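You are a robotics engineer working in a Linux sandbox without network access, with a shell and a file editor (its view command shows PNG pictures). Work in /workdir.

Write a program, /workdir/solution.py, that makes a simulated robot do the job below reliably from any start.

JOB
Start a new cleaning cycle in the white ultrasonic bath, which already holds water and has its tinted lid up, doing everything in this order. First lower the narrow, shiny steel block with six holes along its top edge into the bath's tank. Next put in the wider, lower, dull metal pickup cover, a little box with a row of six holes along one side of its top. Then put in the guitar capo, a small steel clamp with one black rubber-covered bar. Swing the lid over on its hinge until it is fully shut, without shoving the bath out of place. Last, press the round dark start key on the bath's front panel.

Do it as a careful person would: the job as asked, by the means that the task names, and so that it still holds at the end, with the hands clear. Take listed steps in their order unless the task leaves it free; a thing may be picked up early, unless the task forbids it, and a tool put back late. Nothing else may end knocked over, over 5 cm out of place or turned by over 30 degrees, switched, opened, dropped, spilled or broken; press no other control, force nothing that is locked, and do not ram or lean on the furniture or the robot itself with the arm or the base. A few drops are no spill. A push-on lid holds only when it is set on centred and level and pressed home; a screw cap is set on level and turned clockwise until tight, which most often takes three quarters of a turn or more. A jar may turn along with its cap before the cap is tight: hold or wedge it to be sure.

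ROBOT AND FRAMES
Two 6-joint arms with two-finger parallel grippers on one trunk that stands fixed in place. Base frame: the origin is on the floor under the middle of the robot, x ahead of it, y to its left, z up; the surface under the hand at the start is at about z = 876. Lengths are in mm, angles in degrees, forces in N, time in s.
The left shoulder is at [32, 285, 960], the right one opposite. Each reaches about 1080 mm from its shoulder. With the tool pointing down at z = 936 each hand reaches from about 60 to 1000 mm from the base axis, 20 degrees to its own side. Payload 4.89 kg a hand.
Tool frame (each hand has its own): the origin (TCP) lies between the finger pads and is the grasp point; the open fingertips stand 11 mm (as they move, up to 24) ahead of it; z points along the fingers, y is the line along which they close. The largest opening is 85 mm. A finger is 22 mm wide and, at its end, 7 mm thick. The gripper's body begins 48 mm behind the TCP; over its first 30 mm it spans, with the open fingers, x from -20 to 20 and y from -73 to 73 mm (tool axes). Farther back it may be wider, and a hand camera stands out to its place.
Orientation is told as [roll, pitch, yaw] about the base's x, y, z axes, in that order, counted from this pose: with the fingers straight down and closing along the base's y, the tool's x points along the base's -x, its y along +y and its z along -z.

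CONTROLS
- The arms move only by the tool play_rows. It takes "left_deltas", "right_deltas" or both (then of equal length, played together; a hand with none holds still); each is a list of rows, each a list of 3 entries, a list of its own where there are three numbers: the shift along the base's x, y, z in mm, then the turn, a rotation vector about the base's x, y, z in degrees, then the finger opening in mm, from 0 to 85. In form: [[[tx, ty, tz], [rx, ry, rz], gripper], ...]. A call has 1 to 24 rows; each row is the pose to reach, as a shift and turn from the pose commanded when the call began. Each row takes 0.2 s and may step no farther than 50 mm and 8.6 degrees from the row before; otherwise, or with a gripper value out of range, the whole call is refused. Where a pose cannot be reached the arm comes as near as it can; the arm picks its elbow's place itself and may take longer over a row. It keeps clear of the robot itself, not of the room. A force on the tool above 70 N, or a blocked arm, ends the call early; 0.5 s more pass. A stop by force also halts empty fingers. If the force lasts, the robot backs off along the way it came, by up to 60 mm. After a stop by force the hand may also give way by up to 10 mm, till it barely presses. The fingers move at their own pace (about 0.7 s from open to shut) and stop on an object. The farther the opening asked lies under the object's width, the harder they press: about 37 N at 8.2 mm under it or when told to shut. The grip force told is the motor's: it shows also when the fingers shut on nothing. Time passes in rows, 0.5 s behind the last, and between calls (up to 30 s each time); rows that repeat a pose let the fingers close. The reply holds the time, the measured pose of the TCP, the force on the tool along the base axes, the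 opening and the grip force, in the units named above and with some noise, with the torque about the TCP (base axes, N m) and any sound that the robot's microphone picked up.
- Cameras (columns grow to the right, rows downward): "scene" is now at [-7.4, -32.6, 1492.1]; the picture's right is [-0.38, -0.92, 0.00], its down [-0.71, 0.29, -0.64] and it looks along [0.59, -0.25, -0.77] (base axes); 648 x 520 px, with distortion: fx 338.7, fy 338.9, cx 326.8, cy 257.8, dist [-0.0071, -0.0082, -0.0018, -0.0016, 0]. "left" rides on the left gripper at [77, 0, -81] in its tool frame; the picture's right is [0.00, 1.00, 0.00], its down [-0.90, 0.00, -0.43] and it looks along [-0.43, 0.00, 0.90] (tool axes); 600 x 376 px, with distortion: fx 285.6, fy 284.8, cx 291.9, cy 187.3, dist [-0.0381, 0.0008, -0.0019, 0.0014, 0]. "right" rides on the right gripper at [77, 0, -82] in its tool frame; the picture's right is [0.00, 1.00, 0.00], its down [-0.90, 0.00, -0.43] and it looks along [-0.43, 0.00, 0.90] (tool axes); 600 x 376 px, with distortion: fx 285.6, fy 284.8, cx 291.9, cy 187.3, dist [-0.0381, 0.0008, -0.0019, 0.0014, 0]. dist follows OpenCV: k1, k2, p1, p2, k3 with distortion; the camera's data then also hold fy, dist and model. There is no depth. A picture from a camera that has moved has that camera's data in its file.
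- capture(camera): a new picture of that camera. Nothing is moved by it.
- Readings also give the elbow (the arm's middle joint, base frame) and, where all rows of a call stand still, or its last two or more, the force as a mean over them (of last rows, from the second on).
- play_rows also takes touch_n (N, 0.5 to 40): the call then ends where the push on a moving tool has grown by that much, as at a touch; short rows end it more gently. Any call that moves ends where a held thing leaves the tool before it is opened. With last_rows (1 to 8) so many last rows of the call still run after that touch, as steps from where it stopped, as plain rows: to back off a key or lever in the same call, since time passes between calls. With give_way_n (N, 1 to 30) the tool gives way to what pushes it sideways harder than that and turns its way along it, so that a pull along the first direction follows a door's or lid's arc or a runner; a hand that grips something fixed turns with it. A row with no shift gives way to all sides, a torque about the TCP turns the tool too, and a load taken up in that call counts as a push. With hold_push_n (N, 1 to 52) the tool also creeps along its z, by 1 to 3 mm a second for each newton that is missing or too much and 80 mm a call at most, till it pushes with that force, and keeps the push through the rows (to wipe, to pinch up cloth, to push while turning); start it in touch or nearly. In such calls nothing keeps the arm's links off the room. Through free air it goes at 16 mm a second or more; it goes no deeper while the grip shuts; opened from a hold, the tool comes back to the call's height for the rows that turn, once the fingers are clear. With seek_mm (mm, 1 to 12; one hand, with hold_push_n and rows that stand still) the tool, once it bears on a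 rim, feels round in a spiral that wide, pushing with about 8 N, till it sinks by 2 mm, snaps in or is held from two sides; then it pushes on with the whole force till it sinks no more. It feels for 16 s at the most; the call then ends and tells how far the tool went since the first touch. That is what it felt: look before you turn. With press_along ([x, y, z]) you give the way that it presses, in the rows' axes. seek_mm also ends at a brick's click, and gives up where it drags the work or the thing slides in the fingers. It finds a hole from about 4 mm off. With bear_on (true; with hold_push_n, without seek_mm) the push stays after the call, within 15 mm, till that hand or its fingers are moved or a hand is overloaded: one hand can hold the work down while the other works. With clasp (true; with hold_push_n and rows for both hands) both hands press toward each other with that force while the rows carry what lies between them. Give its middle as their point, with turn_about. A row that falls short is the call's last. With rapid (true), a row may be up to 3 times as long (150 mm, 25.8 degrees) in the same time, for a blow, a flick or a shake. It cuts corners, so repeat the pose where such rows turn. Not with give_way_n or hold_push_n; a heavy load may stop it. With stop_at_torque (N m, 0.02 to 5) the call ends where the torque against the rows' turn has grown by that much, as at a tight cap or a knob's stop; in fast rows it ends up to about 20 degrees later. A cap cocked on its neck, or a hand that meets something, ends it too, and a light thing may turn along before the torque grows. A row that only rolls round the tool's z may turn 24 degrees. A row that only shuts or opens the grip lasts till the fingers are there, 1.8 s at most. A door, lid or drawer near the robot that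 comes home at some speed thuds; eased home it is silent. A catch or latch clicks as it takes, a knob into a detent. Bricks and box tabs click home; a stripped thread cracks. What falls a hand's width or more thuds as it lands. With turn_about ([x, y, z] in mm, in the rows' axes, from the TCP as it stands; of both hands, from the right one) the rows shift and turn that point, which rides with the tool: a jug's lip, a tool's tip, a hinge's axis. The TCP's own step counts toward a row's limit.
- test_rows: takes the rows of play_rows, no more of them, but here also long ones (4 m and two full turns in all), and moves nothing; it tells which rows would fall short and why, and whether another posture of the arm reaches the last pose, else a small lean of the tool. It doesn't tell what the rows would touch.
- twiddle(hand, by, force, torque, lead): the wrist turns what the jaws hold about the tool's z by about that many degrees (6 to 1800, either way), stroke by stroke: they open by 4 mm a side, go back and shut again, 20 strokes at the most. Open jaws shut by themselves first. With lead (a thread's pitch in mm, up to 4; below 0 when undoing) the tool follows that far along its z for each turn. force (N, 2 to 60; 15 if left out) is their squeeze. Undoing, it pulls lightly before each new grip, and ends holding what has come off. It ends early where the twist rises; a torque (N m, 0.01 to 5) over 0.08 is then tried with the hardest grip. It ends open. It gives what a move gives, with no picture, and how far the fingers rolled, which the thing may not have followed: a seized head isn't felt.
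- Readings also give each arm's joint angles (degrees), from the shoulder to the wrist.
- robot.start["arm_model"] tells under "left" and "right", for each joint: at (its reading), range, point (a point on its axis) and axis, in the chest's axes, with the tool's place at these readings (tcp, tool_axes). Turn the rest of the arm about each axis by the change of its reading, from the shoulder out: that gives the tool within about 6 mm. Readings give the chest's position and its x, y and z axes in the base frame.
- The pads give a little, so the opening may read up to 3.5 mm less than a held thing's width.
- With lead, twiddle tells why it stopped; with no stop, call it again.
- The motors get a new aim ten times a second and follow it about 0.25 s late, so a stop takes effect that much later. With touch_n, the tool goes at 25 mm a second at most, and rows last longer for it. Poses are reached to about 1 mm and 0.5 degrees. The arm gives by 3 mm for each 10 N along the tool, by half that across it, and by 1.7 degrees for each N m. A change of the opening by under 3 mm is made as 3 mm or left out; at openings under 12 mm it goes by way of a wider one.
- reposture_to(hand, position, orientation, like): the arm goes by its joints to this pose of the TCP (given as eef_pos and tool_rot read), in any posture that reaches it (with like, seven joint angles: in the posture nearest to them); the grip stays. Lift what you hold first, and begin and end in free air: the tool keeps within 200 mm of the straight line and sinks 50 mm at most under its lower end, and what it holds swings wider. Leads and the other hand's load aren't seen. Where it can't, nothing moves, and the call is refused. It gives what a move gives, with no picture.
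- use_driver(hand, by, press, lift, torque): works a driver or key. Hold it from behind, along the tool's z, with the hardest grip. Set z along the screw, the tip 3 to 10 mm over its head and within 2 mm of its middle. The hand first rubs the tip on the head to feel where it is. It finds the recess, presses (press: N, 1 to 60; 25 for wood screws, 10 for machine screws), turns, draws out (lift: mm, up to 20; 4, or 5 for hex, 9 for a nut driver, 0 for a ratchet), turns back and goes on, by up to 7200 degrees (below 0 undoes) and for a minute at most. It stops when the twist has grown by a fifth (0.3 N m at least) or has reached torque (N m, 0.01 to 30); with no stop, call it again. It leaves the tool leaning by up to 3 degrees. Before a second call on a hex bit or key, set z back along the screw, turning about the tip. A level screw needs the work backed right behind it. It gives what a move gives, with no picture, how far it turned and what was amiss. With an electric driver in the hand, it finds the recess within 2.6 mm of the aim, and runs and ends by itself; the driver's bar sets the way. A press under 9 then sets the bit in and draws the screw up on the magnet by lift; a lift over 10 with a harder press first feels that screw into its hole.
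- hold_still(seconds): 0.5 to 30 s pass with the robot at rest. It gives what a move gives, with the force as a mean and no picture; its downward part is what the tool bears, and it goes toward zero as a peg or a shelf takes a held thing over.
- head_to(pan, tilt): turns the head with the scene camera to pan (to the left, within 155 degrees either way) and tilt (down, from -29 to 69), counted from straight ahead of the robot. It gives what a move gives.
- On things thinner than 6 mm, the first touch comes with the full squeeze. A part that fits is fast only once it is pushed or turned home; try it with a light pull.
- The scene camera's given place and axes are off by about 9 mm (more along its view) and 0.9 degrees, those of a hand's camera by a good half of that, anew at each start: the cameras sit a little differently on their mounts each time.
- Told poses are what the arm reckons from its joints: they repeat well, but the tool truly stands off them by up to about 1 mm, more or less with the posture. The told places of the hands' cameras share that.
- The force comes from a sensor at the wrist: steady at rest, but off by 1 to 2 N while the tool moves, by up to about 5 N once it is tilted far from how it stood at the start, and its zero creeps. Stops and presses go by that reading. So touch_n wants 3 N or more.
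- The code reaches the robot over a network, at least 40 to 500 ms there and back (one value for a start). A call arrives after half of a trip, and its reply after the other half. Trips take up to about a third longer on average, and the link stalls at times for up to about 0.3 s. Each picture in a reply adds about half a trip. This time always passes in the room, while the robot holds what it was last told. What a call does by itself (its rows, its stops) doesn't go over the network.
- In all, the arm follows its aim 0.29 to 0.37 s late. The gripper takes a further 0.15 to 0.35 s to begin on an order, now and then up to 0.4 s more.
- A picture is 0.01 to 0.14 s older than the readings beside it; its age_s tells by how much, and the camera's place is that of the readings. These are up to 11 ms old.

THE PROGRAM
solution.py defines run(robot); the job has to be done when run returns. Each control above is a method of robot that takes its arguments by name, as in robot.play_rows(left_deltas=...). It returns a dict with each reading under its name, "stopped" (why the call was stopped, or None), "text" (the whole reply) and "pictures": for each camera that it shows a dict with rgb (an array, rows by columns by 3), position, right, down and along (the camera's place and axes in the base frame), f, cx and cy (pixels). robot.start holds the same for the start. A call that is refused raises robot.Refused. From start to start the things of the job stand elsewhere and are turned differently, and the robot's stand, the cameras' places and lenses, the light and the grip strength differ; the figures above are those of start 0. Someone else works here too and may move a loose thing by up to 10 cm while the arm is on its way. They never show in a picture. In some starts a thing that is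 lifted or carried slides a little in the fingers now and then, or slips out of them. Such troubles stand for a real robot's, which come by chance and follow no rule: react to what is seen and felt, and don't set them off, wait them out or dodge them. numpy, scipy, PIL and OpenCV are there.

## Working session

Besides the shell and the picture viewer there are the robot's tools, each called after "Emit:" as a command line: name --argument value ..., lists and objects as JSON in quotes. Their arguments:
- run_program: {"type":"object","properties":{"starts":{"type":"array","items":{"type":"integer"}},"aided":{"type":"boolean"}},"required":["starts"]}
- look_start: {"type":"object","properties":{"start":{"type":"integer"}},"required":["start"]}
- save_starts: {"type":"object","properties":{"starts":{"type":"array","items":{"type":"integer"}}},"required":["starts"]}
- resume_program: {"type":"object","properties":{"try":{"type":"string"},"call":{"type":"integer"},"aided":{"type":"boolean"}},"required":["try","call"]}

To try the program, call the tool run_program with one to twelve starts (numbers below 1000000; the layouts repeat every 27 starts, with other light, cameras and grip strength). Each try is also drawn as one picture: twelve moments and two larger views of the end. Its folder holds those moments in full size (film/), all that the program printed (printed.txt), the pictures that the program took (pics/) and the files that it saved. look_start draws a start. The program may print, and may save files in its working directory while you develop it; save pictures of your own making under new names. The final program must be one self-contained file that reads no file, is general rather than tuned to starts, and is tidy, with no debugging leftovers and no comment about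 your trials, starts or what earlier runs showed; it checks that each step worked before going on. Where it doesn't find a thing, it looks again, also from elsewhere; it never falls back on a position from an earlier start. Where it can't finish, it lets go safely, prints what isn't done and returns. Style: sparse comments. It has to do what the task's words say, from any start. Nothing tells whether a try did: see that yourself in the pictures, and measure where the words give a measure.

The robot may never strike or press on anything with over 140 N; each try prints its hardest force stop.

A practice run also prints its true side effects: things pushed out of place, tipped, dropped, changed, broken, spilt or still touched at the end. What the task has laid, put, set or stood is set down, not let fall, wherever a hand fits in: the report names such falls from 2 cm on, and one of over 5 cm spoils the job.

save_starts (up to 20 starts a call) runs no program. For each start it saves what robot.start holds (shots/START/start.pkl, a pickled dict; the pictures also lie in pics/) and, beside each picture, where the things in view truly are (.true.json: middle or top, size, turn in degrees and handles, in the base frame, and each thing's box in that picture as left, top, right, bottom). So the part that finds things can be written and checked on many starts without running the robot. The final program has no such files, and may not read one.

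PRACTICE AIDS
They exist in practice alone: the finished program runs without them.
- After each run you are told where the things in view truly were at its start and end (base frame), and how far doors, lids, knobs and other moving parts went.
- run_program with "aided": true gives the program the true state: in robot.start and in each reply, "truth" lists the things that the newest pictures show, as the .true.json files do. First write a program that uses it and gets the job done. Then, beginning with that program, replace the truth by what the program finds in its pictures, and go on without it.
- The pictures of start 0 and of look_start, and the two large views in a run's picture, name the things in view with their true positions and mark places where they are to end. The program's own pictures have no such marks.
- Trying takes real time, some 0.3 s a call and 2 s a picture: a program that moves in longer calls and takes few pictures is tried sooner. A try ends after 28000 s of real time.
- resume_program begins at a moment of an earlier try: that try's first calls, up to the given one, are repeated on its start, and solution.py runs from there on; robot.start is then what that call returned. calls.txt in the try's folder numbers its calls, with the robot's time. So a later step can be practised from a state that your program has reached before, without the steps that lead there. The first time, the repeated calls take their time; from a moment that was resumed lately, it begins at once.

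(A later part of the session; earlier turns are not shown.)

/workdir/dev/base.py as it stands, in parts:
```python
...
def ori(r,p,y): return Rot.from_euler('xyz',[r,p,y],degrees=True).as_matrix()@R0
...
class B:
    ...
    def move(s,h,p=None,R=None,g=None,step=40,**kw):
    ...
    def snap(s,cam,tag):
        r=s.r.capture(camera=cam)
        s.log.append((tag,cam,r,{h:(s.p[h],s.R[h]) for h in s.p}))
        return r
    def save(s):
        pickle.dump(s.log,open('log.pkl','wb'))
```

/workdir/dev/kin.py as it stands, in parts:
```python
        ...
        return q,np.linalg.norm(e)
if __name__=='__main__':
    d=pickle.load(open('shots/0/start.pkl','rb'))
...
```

```bash
cd /workdir; ls runs/003_start1 runs/003_start1/pics | head -90; head -40 runs/003_start1/printed.txt | cut -c1-300; cat runs/003_start1/calls.txt | head -10; ls -l *.pkl
```

```text
runs/003_start1:
calls.txt
film
film.png
log.pkl
pics
printed.txt
solution.py

runs/003_start1/pics:
000_left.json
000_left.png
000_right.json
000_right.png
000_scene.json
000_scene.png
003_left.json
003_left.png
004_scene.json
004_scene.png
006_left.json
006_left.png
008_left.json
008_left.png
009_scene.json
009_scene.png
011_left.json
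011_left.png
013_left.json
013_left.png
016_left.json
016_left.png
018_left.json
018_left.png
022_left.json
022_left.png
024_left.json
024_left.png
027_left.json
027_left.png
029_left.json
029_left.png
032_right.json
032_right.png
034_right.json
034_right.png
036_right.json
036_right.png
043_right.json
043_right.png
046_right.json
046_right.png
048_right.json
048_right.png
051_right.json
051_right.png
053_right.json
053_right.png
right -> [ 380. -450. 1250.] [379.6, -450.1, 1249.8] [0.3, -0.1, -0.1] [0.8, -0.1, 0.8] 85.3 None []
t: 2.5
left_eef_pos: [496.7, 259.9, 1239.0]
left_tool_rot: [-0.1, -0.1, 0.0]
left_wrist_force: [-0.3, 0.1, 0.6]
left_ft_torque: [-0.01, -0.05, 0.0]
left_grip_width: 85.3
left_grasp_force: 0.0
left_joint angles: [3.3, -4.7, 0.0, 80.3, 75.7, 89.9, 3.4]
left_elbow: [24.9, 415.1, 1383.9]
right_eef_pos: [379.6, -450.1, 1249.8]
right_tool_rot: [0.3, -0.1, -0.1]
right_wrist_force: [0.8, -0.1, 0.8]
right_ft_torque: [0.0, 0.11, 0.01]
right_grip_width: 85.3
right_grasp_force: 0.0
right_joint angles: [-30.3, -24.0, 0.0, 92.5, 68.4, 89.8, -30.2]
right_elbow: [-85.9, -327.0, 1348.0]
right joints allow a turn about the tool's z of: [200.0, -140.0]
chest position: [0.0, -0.1, 960.0]
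chest axes: [[1.0, 0.0, 0.0], [0.0, 1.0, -0.0001], [0.0, 0.0001, 1.0]]
head pan, tilt: [-17.0, 43.9]
dict_keys(['stopped', 'text', 't', 'left_eef_pos', 'left_tool_rot', 'left_wrist_force', 'left_ft_torque', 'left_grip_width', 'left_grasp_force', 'left_joint angles', 'left_elbow', 'right_eef_pos', 'right_tool_rot', 'right_wrist_force', 'right_ft_torque', 'right_grip_width', 'right_grasp_force', 'rig
left -> [ 660.  190. 1150.] [660.4, 189.7, 1150.0] [0.0, -19.7, 0.2] [-0.2, -0.4, 0.8] 85.3 None []
taken
dict_keys(['stopped', 'text', 'taken', 'truth', 'pictures'])
left -> [ 850.  190. 1100.] [849.3, 190.5, 1100.7] [0.1, -15.2, -0.4] [0.1, 0.1, 0.2] 85.3 None []
left -> [ 900.  190. 1040.] [900.0, 190.3, 1039.9] [-0.1, -19.9, 0.3] [-0.4, -0.4, 0.0] 85.3 None []
left -> [ 780.  190. 1050.] [781.2, 189.2, 1049.5] [-0.1, -45.2, 0.1] [-0.2, -0.4, 0.5] 85.3 None []
left -> [760. 190. 980.] [760.1, 190.4, 980.1] [0.2, -50.2, -0.2] [-0.4, -0.4, 0.6] 85.3 None []
left -> [ 790.  110. 1080.] [790.1, 109.9, 1079.4] [0.1, -34.8, 29.8] [-0.5, 0.0, 0.0] 85.3 None []
left -> [ 790.  250. 1080.] [788.7, 249.9, 1079.9] [-0.3, -35.3, -29.6] [0.7, -0.5, 0.0] 85.3 None []
left -> [ 500.  190. 1150.] [501.1, 190.0, 1150.2] [-0.1, 0.1, -0.1] [-0.2, -0.5, 0.1] 85.3 None []
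left -> [ 451.  295. 1000.] [450.1, 295.0, 1000.0] [-0.1, 0.3, -0.1] [0.0, -0.4, 1.2] 85.3 None []
left -> [501. 295. 980.] [500.8, 295.4, 980.7] [0.5, 19.9, 0.0] [-1.1, 0.4, 0.3] 85.3 None []
left -> [ 417.   80. 1000.] [417.7, 80.0, 999.5] [-0.4, 0.2, 0.2] [-0.1, -0.2, 0.6] 85.3 None []
left -> [467.  80. 980.] [466.7, 80.4, 980.4] [0.1, 19.8, -0.1] [-1.1, 0.0, 0.1] 85.3 None []
right -> [ 596. -909. 1100.] [596.6, -908.9, 1100.9] [-0.1, 0.0, -0.1] [0.7, -0.2, 0.8] 85.3 None []
right -> [ 596. -909.  960.] [595.3, -908.9, 959.3] [-0.3, 0.0, -0.1] [0.7, 0.9, 1.3] 85.3 None []
right -> [ 666. -909.  930.] [666.9, -908.8, 931.0] [0.0, 20.1, 0.2] [-1.4, 0.3, 1.7] 85.3 None []
1 2.5 s play_rows
2 4.4 s play_rows
3 4.6 s capture
4 4.9 s capture
5 7.6 s play_rows
6 7.8 s capture
7 9.3 s play_rows
8 9.4 s capture
9 9.7 s capture
10 12.3 s play_rowsls: cannot access '*.pkl': No such file or directory
```

```bash
cd /workdir; cat > dev/tile.py <<'E'
import sys,cv2,numpy as np,glob
def tile(files,cols,scale,out):
    ims=[]
    for f in files:
        im=cv2.imread(f); im=cv2.resize(im,None,fx=scale,fy=scale,interpolation=cv2.INTER_CUBIC if scale>1 else cv2.INTER_AREA)
        cv2.putText(im,f.split('/')[-1][:-4],(5,15),0,.5,(0,255,255),1); ims.append(im)
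    h=max(i.shape[0] for i in ims);w=max(i.shape[1] for i in ims)
    M=np.zeros((h*((len(ims)+cols-1)//cols),w*cols,3),np.uint8)
    for k,i in enumerate(ims): M[k//cols*h:k//cols*h+i.shape[0],k%cols*w:k%cols*w+i.shape[1]]=i
    cv2.imwrite(out,M,[1,92])
if __name__=='__main__':
    d=sys.argv[1]; cols=int(sys.argv[2]); sc=float(sys.argv[3]); out=sys.argv[4]
    tile([f for n in sys.argv[5:] for f in sorted(glob.glob(f'{d}/{n}*.png'))],cols,sc,out)
E
python3 dev/tile.py runs/003_start1/pics 2 1.4 v/a.jpg 003 006 008 011 013 016; python3 dev/tile.py runs/003_start1/pics 3 1 v/b.jpg 022 024 027 029 032 034 036 043 046 048 051 053
```

```text
(no output)
```

View /workdir/v/a.jpg

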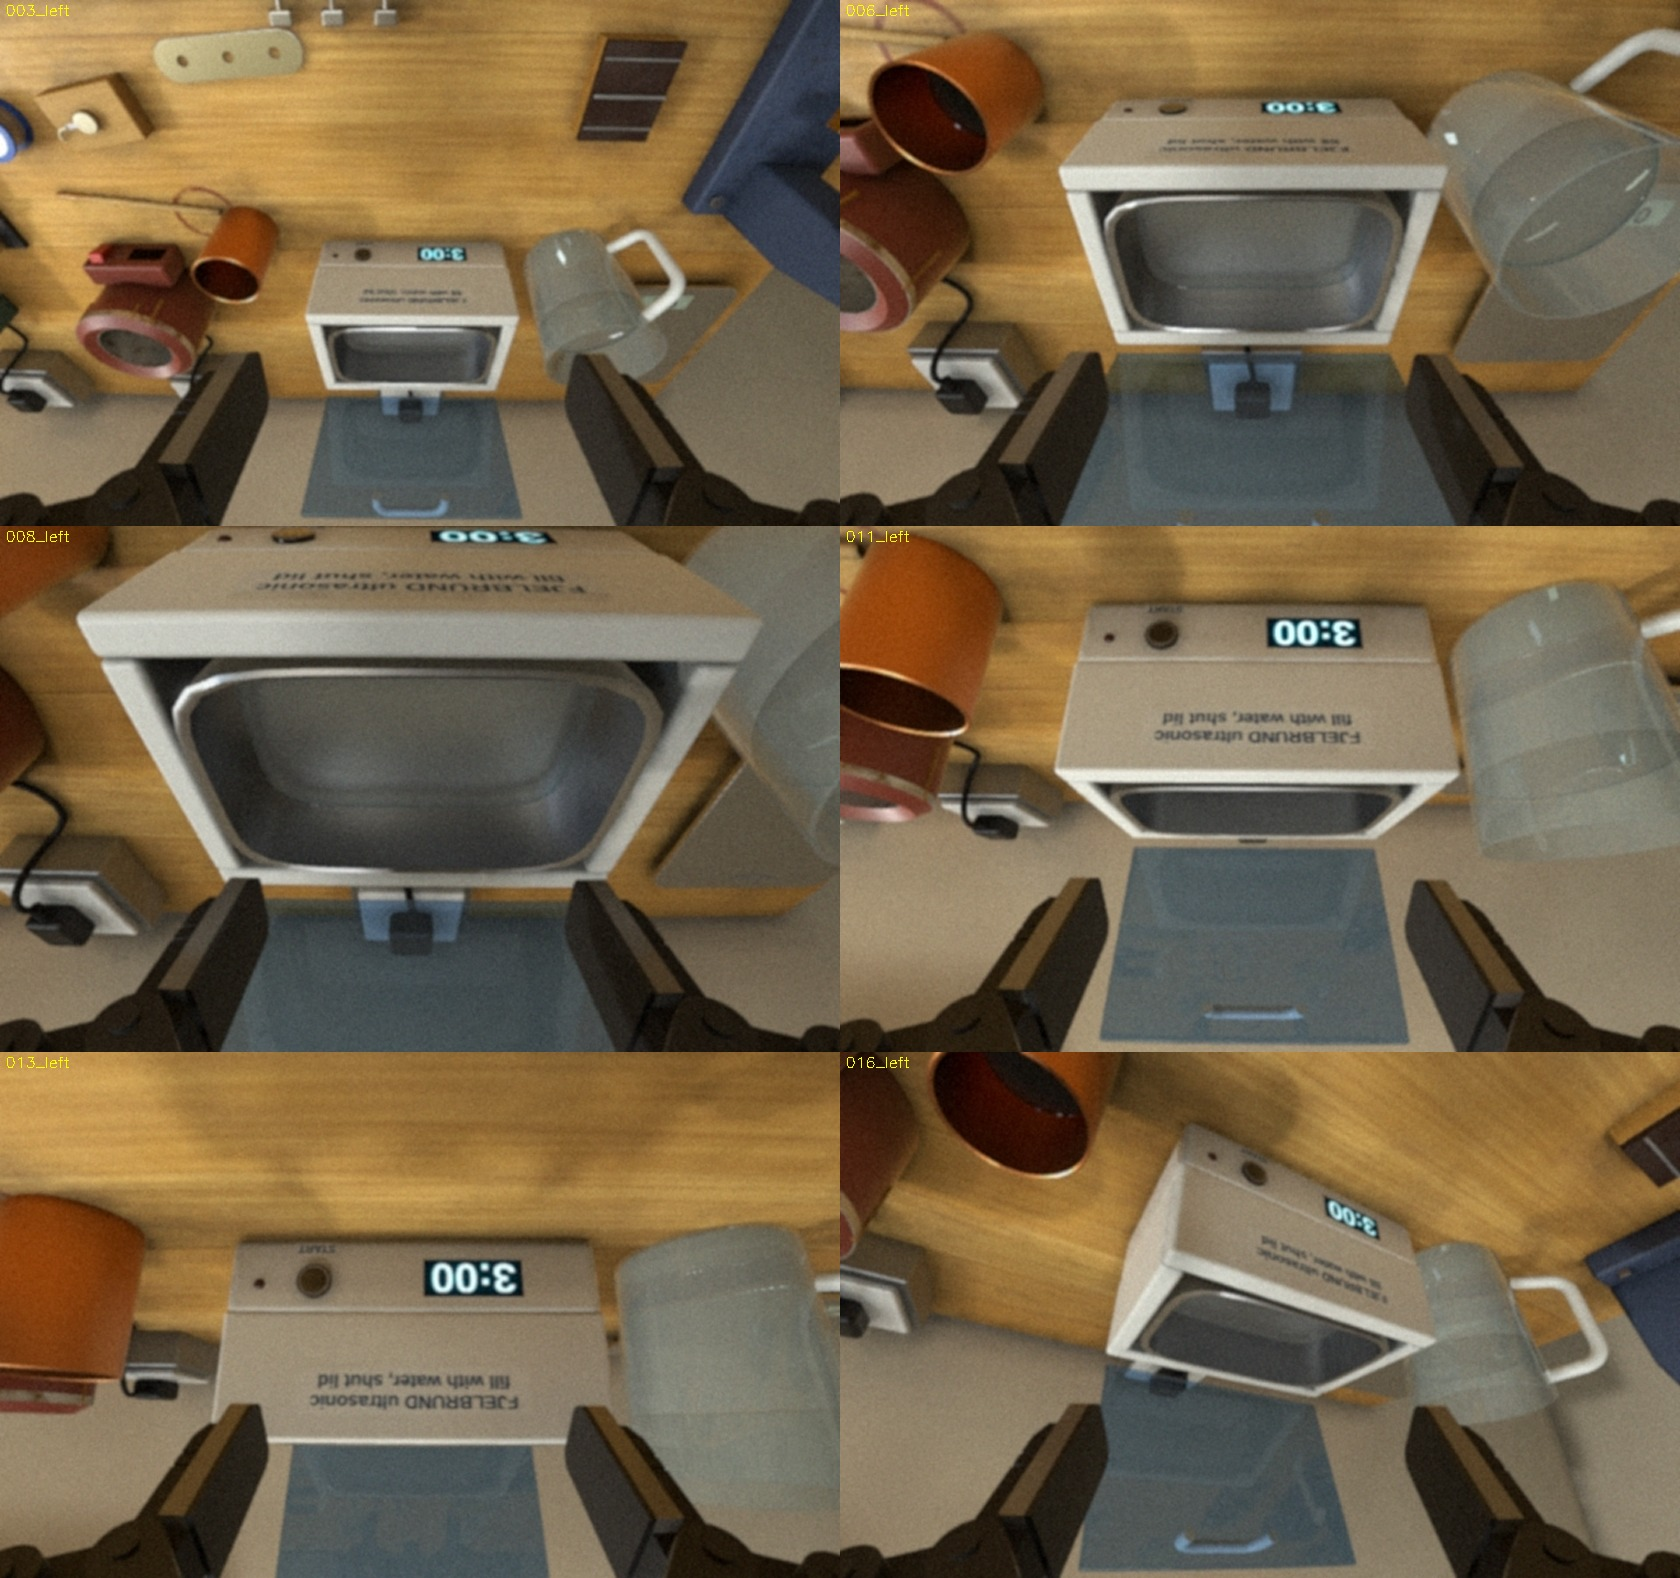

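View /workdir/v/b.jpg

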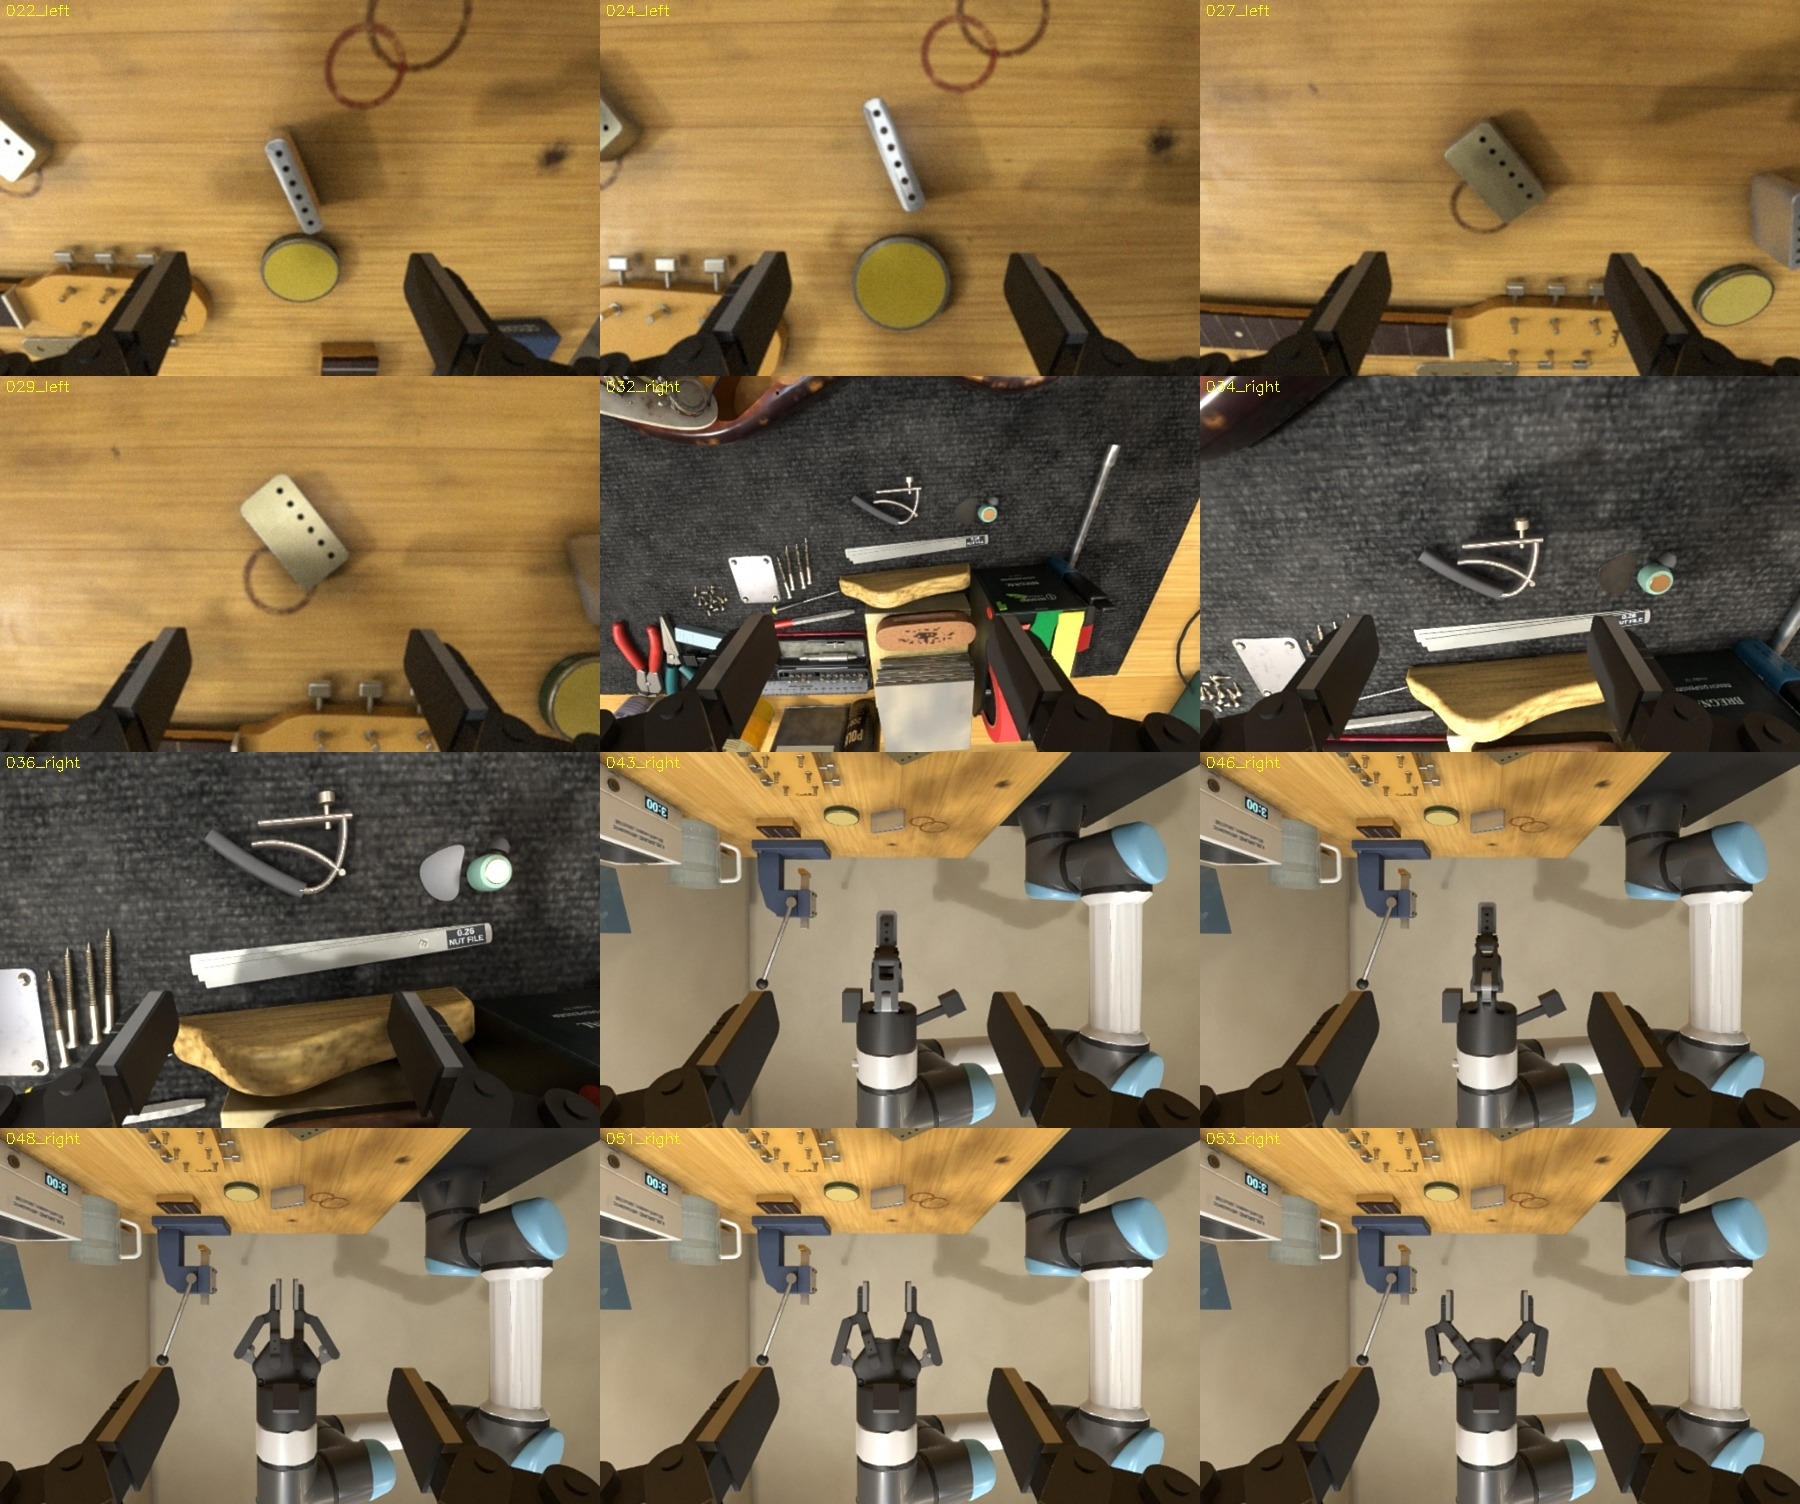

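```bash
cd /workdir; cat > dev/cam.py <<'E'
import numpy as np, cv2, json, glob
from scipy.spatial.transform import Rotation as Rot
from scipy.optimize import least_squares
def rot(v): return Rot.from_rotvec(np.radians(v)).as_matrix()
def load(f):
    j=json.load(open(f[:-4]+'.json')); j['rgb']=cv2.imread(f)[...,::-1].copy(); return j
class View:
    def __init__(s,pic,fix=np.zeros(6)):
        s.pic=pic; s.rgb=pic['rgb']
        s.K=np.array([[pic['f'],0,pic['cx']],[0,pic.get('fy',pic['f']),pic['cy']],[0,0,1.]]); s.dist=np.array(pic.get('dist',[0]*5),float)
        A=np.array([pic['right'],pic['down'],pic['along']],float).T
        u,_,vt=np.linalg.svd(A); s.A0=u@vt; s.p0=np.array(pic['position'],float); s.set(fix)
    def set(s,fix):
        s.A=s.A0@rot(fix[3:6]); s.p=s.p0+s.A0@fix[:3]; return s
    def proj(s,P):
        P=np.asarray(P,float); c=(P-s.p)@s.A
        z=np.maximum(c[...,2],1e-3); x=c[...,0]/z; y=c[...,1]/z
        r2=np.minimum(x*x+y*y,4); k1,k2,p1,p2,k3=s.dist
        m=1+r2*(k1+r2*(k2+r2*k3))
        u=x*m+2*p1*x*y+p2*(r2+2*x*x); v=y*m+p1*(r2+2*y*y)+2*p2*x*y
        return np.stack([u*s.K[0,0]+s.K[0,2],v*s.K[1,1]+s.K[1,2]],-1)
    def norm(s,uv):
        n=cv2.undistortPointsIter(np.asarray(uv,float).reshape(-1,1,2),s.K,s.dist,None,None,(3,20,1e-9)).reshape(-1,2)
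        return np.c_[n,np.ones(len(n))]
    def rays(s,uv): return s.norm(uv)@s.A.T
    def on(s,uv,z):
        d=s.rays(uv); return s.p+d*((z-s.p[2])/d[:,2])[:,None]
    def ortho(s,c,half,res,z):
        n=int(2*half/res); g=(np.arange(n)-(n-1)/2)*res
        X,Y=np.meshgrid(c[0]+g,c[1]+g)
        uv=s.proj(np.stack([X,Y,np.full_like(X,z)],-1)).astype(np.float32)
        return cv2.remap(s.rgb,uv[...,0],uv[...,1],cv2.INTER_CUBIC)
def tri(views,uvs):
    A=np.zeros((3,3));b=np.zeros(3)
    for v,uv in zip(views,uvs):
        d=v.rays([uv])[0]; d/=np.linalg.norm(d); M=np.eye(3)-np.outer(d,d); A+=M; b+=M@v.p
    P=np.linalg.solve(A,b); return P,[np.round(v.proj(P)-uv,1) for v,uv in zip(views,uvs)]
E
cat > dev/ba.py <<'E'
import sys; sys.path.insert(0,'dev')
from cam import *
import itertools
def handmask(v):
    m=np.full(v.rgb.shape[:2],255,np.uint8); m[235:,:205]=0; m[235:,390:]=0; return m
def calib(V,Z=876,verbose=True):
    sift=cv2.SIFT_create(3000,contrastThreshold=.015)
    F=[]
    for v in V:
        g=cv2.cvtColor(v.rgb,cv2.COLOR_RGB2GRAY)
        k,d=sift.detectAndCompute(g,handmask(v)); F.append((v.norm([p.pt for p in k])-0,d))
    M=[]
    for i,j in itertools.combinations(range(len(V)),2):
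        m=cv2.BFMatcher().knnMatch(F[i][1],F[j][1],k=2)
        m=[a for a,b in m if a.distance<.75*b.distance]
        if len(m)>5: M.append([i,j,F[i][0][[a.queryIdx for a in m]],F[j][0][[a.trainIdx for a in m]]])
    def res(x):
        for v in V: v.set(x)
        o=[]
        for i,j,a,b in M:
            da=a@V[i].A.T; db=b@V[j].A.T; t=V[j].p-V[i].p
            na=np.cross(t,db); nb=np.cross(t,da)
            e=(da*na).sum(1)
            la=(na@V[i].A)[:,:2]; lb=(nb@V[j].A)[:,:2]
            o.append(285*e/np.sqrt((la**2).sum(1)+(lb**2).sum(1)))
        return np.concatenate(o)
    x=np.zeros(6)
    for s in (3,1,.5):
        r=least_squares(res,x,loss='cauchy',f_scale=s); x=r.x
    e=res(x)
    if verbose: print(len(e),(abs(e)<1).sum(),np.median(abs(e)),x.round(2),np.sqrt(np.diag(np.linalg.inv(r.jac.T@r.jac))).round(2)*.4)
    return x
if __name__=='__main__':
    V=[View(load(f)) for f in sorted(glob.glob(sys.argv[1]+'/pics/*_'+sys.argv[2]+'.png'))]
    x=calib(V); calib(V[::2]); calib(V[1::2])
E
python3 dev/ba.py runs/003_start1 left
```

```text
2079 582 30.21394717584069 [-2.26 -0.42  5.41  0.74 -0.1  -0.24] [0.188 0.296 0.224 0.02  0.02  0.02 ]
392 97 41.33791287416526 [-3.54 -2.13  6.44  0.72 -0.12 -0.25] [0.376 0.736 0.712 0.052 0.044 0.044]
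394 74 69.08355350353133 [-4.99 -5.57 11.53  0.38  0.03 -0.17] [0.748 0.944 0.712 0.1   0.068 0.088]
```

```bash
cd /workdir; cat > dev/ov1.py <<'E'
import sys; sys.path.insert(0,'dev')
from cam import *
fix=np.array([-2.26,-0.42,5.41,0.74,-0.1,-0.24])
c=np.array([910,190,876.])
def rr(a,b,r,z):
    t=np.radians(np.arange(0,360,7.5)+3.75)
    P=np.c_[np.sign(np.cos(t))*(a-r)+r*np.cos(t),np.sign(np.sin(t))*(b-r)+r*np.sin(t),np.full(len(t),z)]
    return np.vstack([P,P[:1]])
def dens(P): return np.vstack([np.linspace(a,b,10) for a,b in zip(P[:-1],P[1:])])
def draw(v,curves,S=3):
    im=cv2.resize(v.rgb,None,fx=S,fy=S,interpolation=cv2.INTER_CUBIC)
    for P,col in curves:
        uv=(v.proj(dens(P)+c)+.5)*S-.5
        cv2.polylines(im,[np.round(uv*16).astype(np.int32)],False,col,1,cv2.LINE_AA,4)
    return im
if __name__=='__main__':
    C=[(rr(67.5,95,.1,105),(255,0,0)),(rr(67.5,95,.1,0),(255,0,0)),(rr(55.5,83,.1,105),(0,0,255)),(rr(50,77.5,22,103),(0,255,0)),(rr(45,70,20,40),(255,255,0))]
    ims=[draw(View(load(f'runs/003_start1/pics/{n}_left.png'),fix),C) for n in ['006','008','011','016']]
    ims=[ims[0][100:700,400:1400],ims[1][0:900,100:1700],ims[2][100:800,400:1400],ims[3][100:800,500:1400]]
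    H=np.zeros((1500,1900,3),np.uint8); H[:900,:1600]=ims[1]; H[900:,:1000]=ims[0]; H[900:,1000:]=ims[3][50:650]
    cv2.imwrite('v/a.jpg',H[...,::-1],[1,92])
E
python3 dev/ov1.py
```

```text
(no output)
```

View /workdir/v/a.jpg

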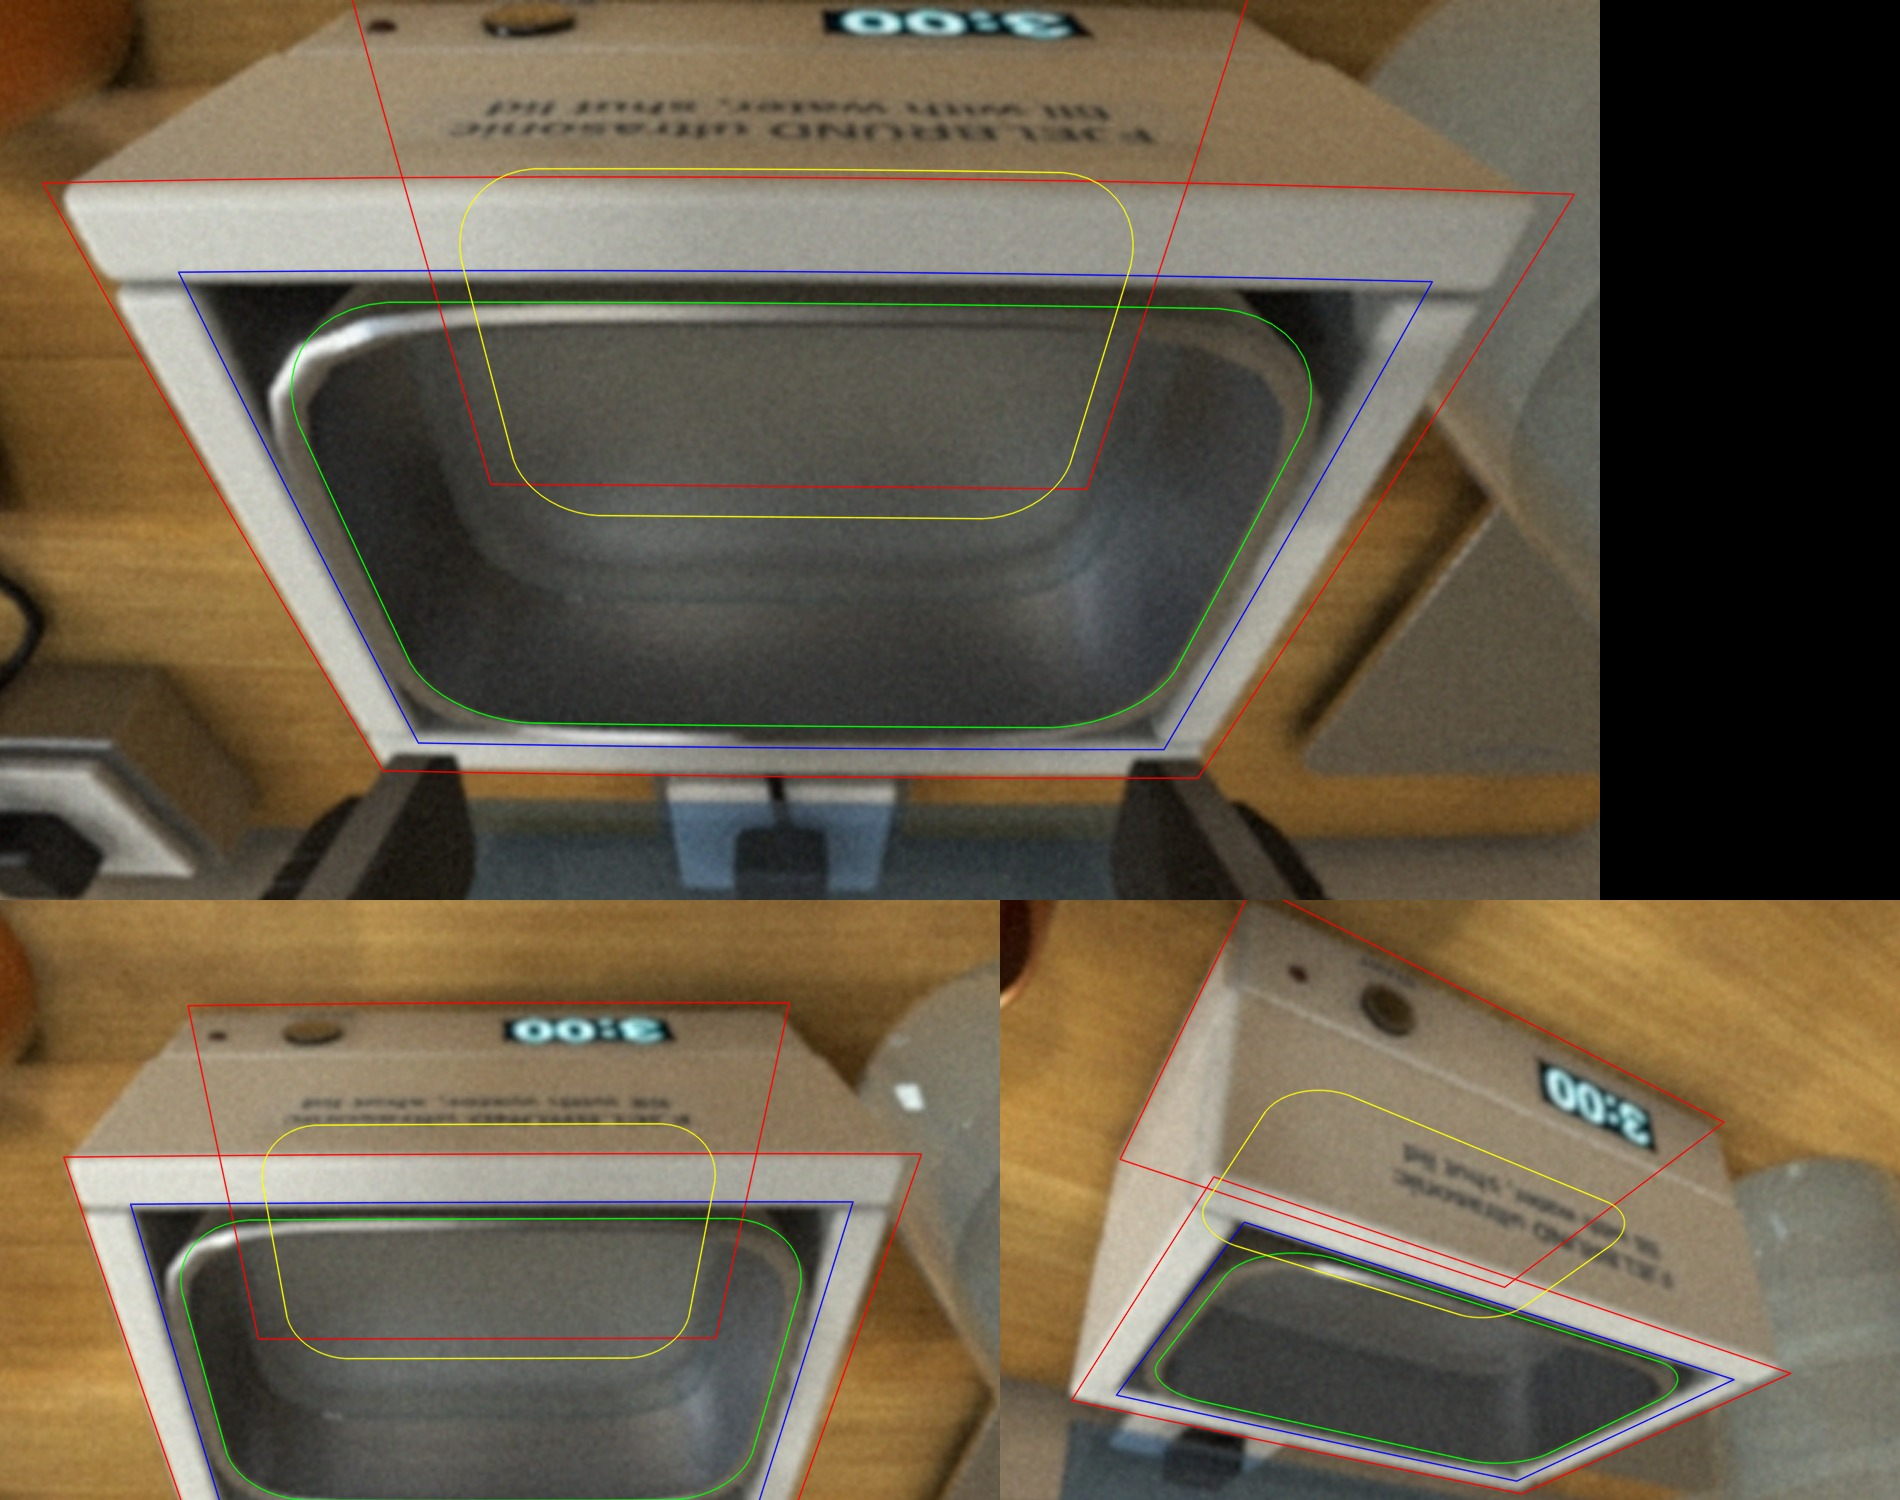

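```bash
cd /workdir; cat > dev/grip.py <<'E'
import sys; sys.path.insert(0,'dev')
from cam import *
ims=[]
for n in ['043','046','048','051','053']:
    v=View(load(f'runs/003_start1/pics/{n}_right.png'))
    res=1/3; xs=np.arange(-60 if n<'047' else -90,120 if n<'047' else 90,res); zs=np.arange(-30,200,res)
    X,Z=np.meshgrid(xs,zs)
    P=np.stack([450.2-X,np.full_like(X,100.2),1099.3+Z],-1)
    uv=v.proj(P).astype(np.float32); im=cv2.remap(v.rgb,uv[...,0],uv[...,1],cv2.INTER_CUBIC)
    im=(255*(im/255.)**.6).astype(np.uint8)
    for g in range(-200,200,20):
        i=int((g-xs[0])/res); j=int((g-zs[0])/res)
        if 0<=i<len(xs): im[::3,i]=(255,0,0); cv2.putText(im,str(g),(i,12),0,.4,(0,0,255),1)
        if 0<=j<len(zs): im[j,::3]=(255,0,0); cv2.putText(im,str(g),(0,j),0,.4,(0,0,255),1)
    ims.append(im)
ims.append(ims[0]*0)
cv2.imwrite('v/a.jpg',np.vstack([np.hstack(ims[2:5]),np.hstack([ims[0],ims[1],ims[5]])])[...,::-1],[1,92])
E
python3 dev/grip.py
```

```text
(no output)
```

View /workdir/v/a.jpg

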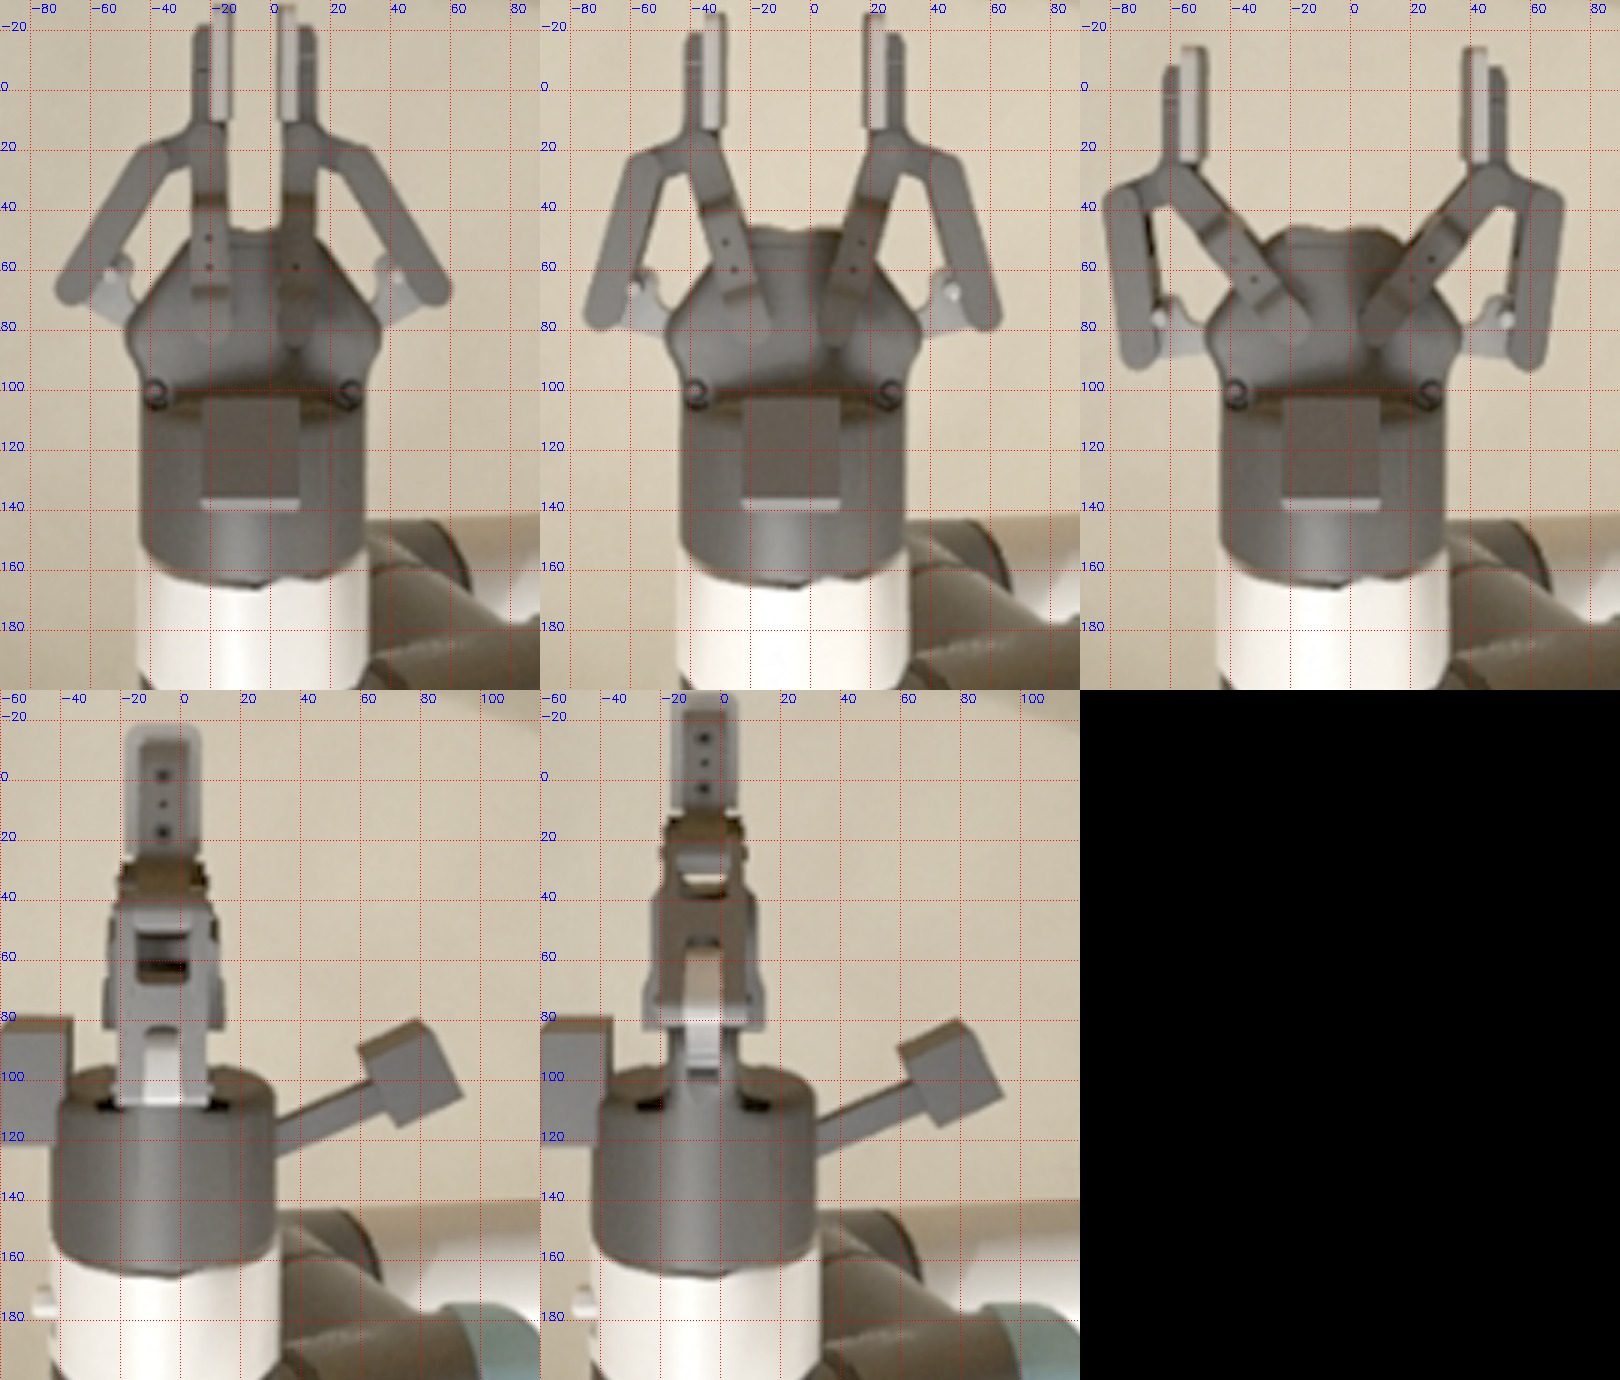

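```bash
cd /workdir; cat dev/base.py > solution.py; cat >> solution.py <<'E'
def tr(r,n):
    return [t for t in r['truth'] if t['name']==n]
def run(robot):
    b=B(robot)
    T={t['name']:t for t in robot.start['truth']}
    c=np.array(T['ultrasonic bath']['centre']); c[2]=876
    b.move('right',[380,-450,1250])
    R=ori(0,-15,0)
    b.move('left',c+[-100,0,200],R,g=0)
    b.move('left',c+[0,0,170]); b.move('left',c+[0,0,100])
    r=b.move('left',c+[0,0,50],step=4,touch_n=3); print(r['text'][:300])
    p=b.p['left']+[0,0,3]
    b.move('left',p); b.snap('left','in')
    for d in ([60,0,0],[-50,0,0],[0,50,0],[0,-50,0]):
        r=b.move('left',p+d,R,step=2.5,touch_n=3); print('  rel',b.p['left']-c)
        b.move('left',p,R)
    p=p+[0,0,28]; b.move('left',p,R)
    for d in ([0,70,0],[0,-70,0],[-50,0,0]):
        r=b.move('left',p+d,R,step=3,touch_n=3); print('  rel',b.p['left']-c)
        b.move('left',p,R)
    b.move('left',c+[0,0,170])
    R=ori(0,-40,0)
    b.move('left',c+[-60,0,230],R)
    r=b.snap('left','lid'); print(tr(r,'ultrasonic bath'),tr(r,'bath lid'))
    piv=c+[68,0,108]
    tip=R@np.array([0,0,24.5])
    def at(a,rad,off): 
        a=np.radians(a); return piv+rad*np.array([-np.cos(a),0,np.sin(a)])+off*np.array([np.sin(a),0,np.cos(a)])+[0,60,0]-tip
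    b.move('left',at(75,170,-30),R); b.move('left',at(75,170,25),R); b.move('left',at(75,122,22),R)
    for a in (70,60,50,40,30,20,10,5,0):
        r=b.move('left',at(a,118,14),R,step=5); print(r['text'][:200] if 'sound' in r['text'] else '')
        r=b.snap('left','lid'); print(a,[t['now'] for t in tr(r,'bath lid')])
    r=b.move('left',at(0,118,-5),R,step=2,touch_n=4); print(r['text'])
    b.move('left',c+[-100,0,220],R); r=b.snap('left','lid');print([t['now'] for t in tr(r,'bath lid')])
    R=ori(0,-45,0)
    e=R@np.array([-11,0,24.5])
    b.move('left',c+[-160,-50,150],R); b.snap('left','key')
    b.move('left',c+[-90,-50,26]-e,R); b.snap('left','key')
    r=b.move('left',c+[-62,-50,26]-e,R,step=1.5,touch_n=5); print(r['text'],b.p['left']+e-c)
    r=b.snap('left','key'); print(tr(r,'start key'),tr(r,'ultrasonic bath'))
    b.move('left',c+[-100,-50,26]-e,R); b.snap('left','key')
    b.move('left',c+[-160,-50,150],R); b.snap('left','key')
    print(robot.hold_still(seconds=3)['text']); b.snap('left','key')
    b.save()
E
```

```text
(no output)
```

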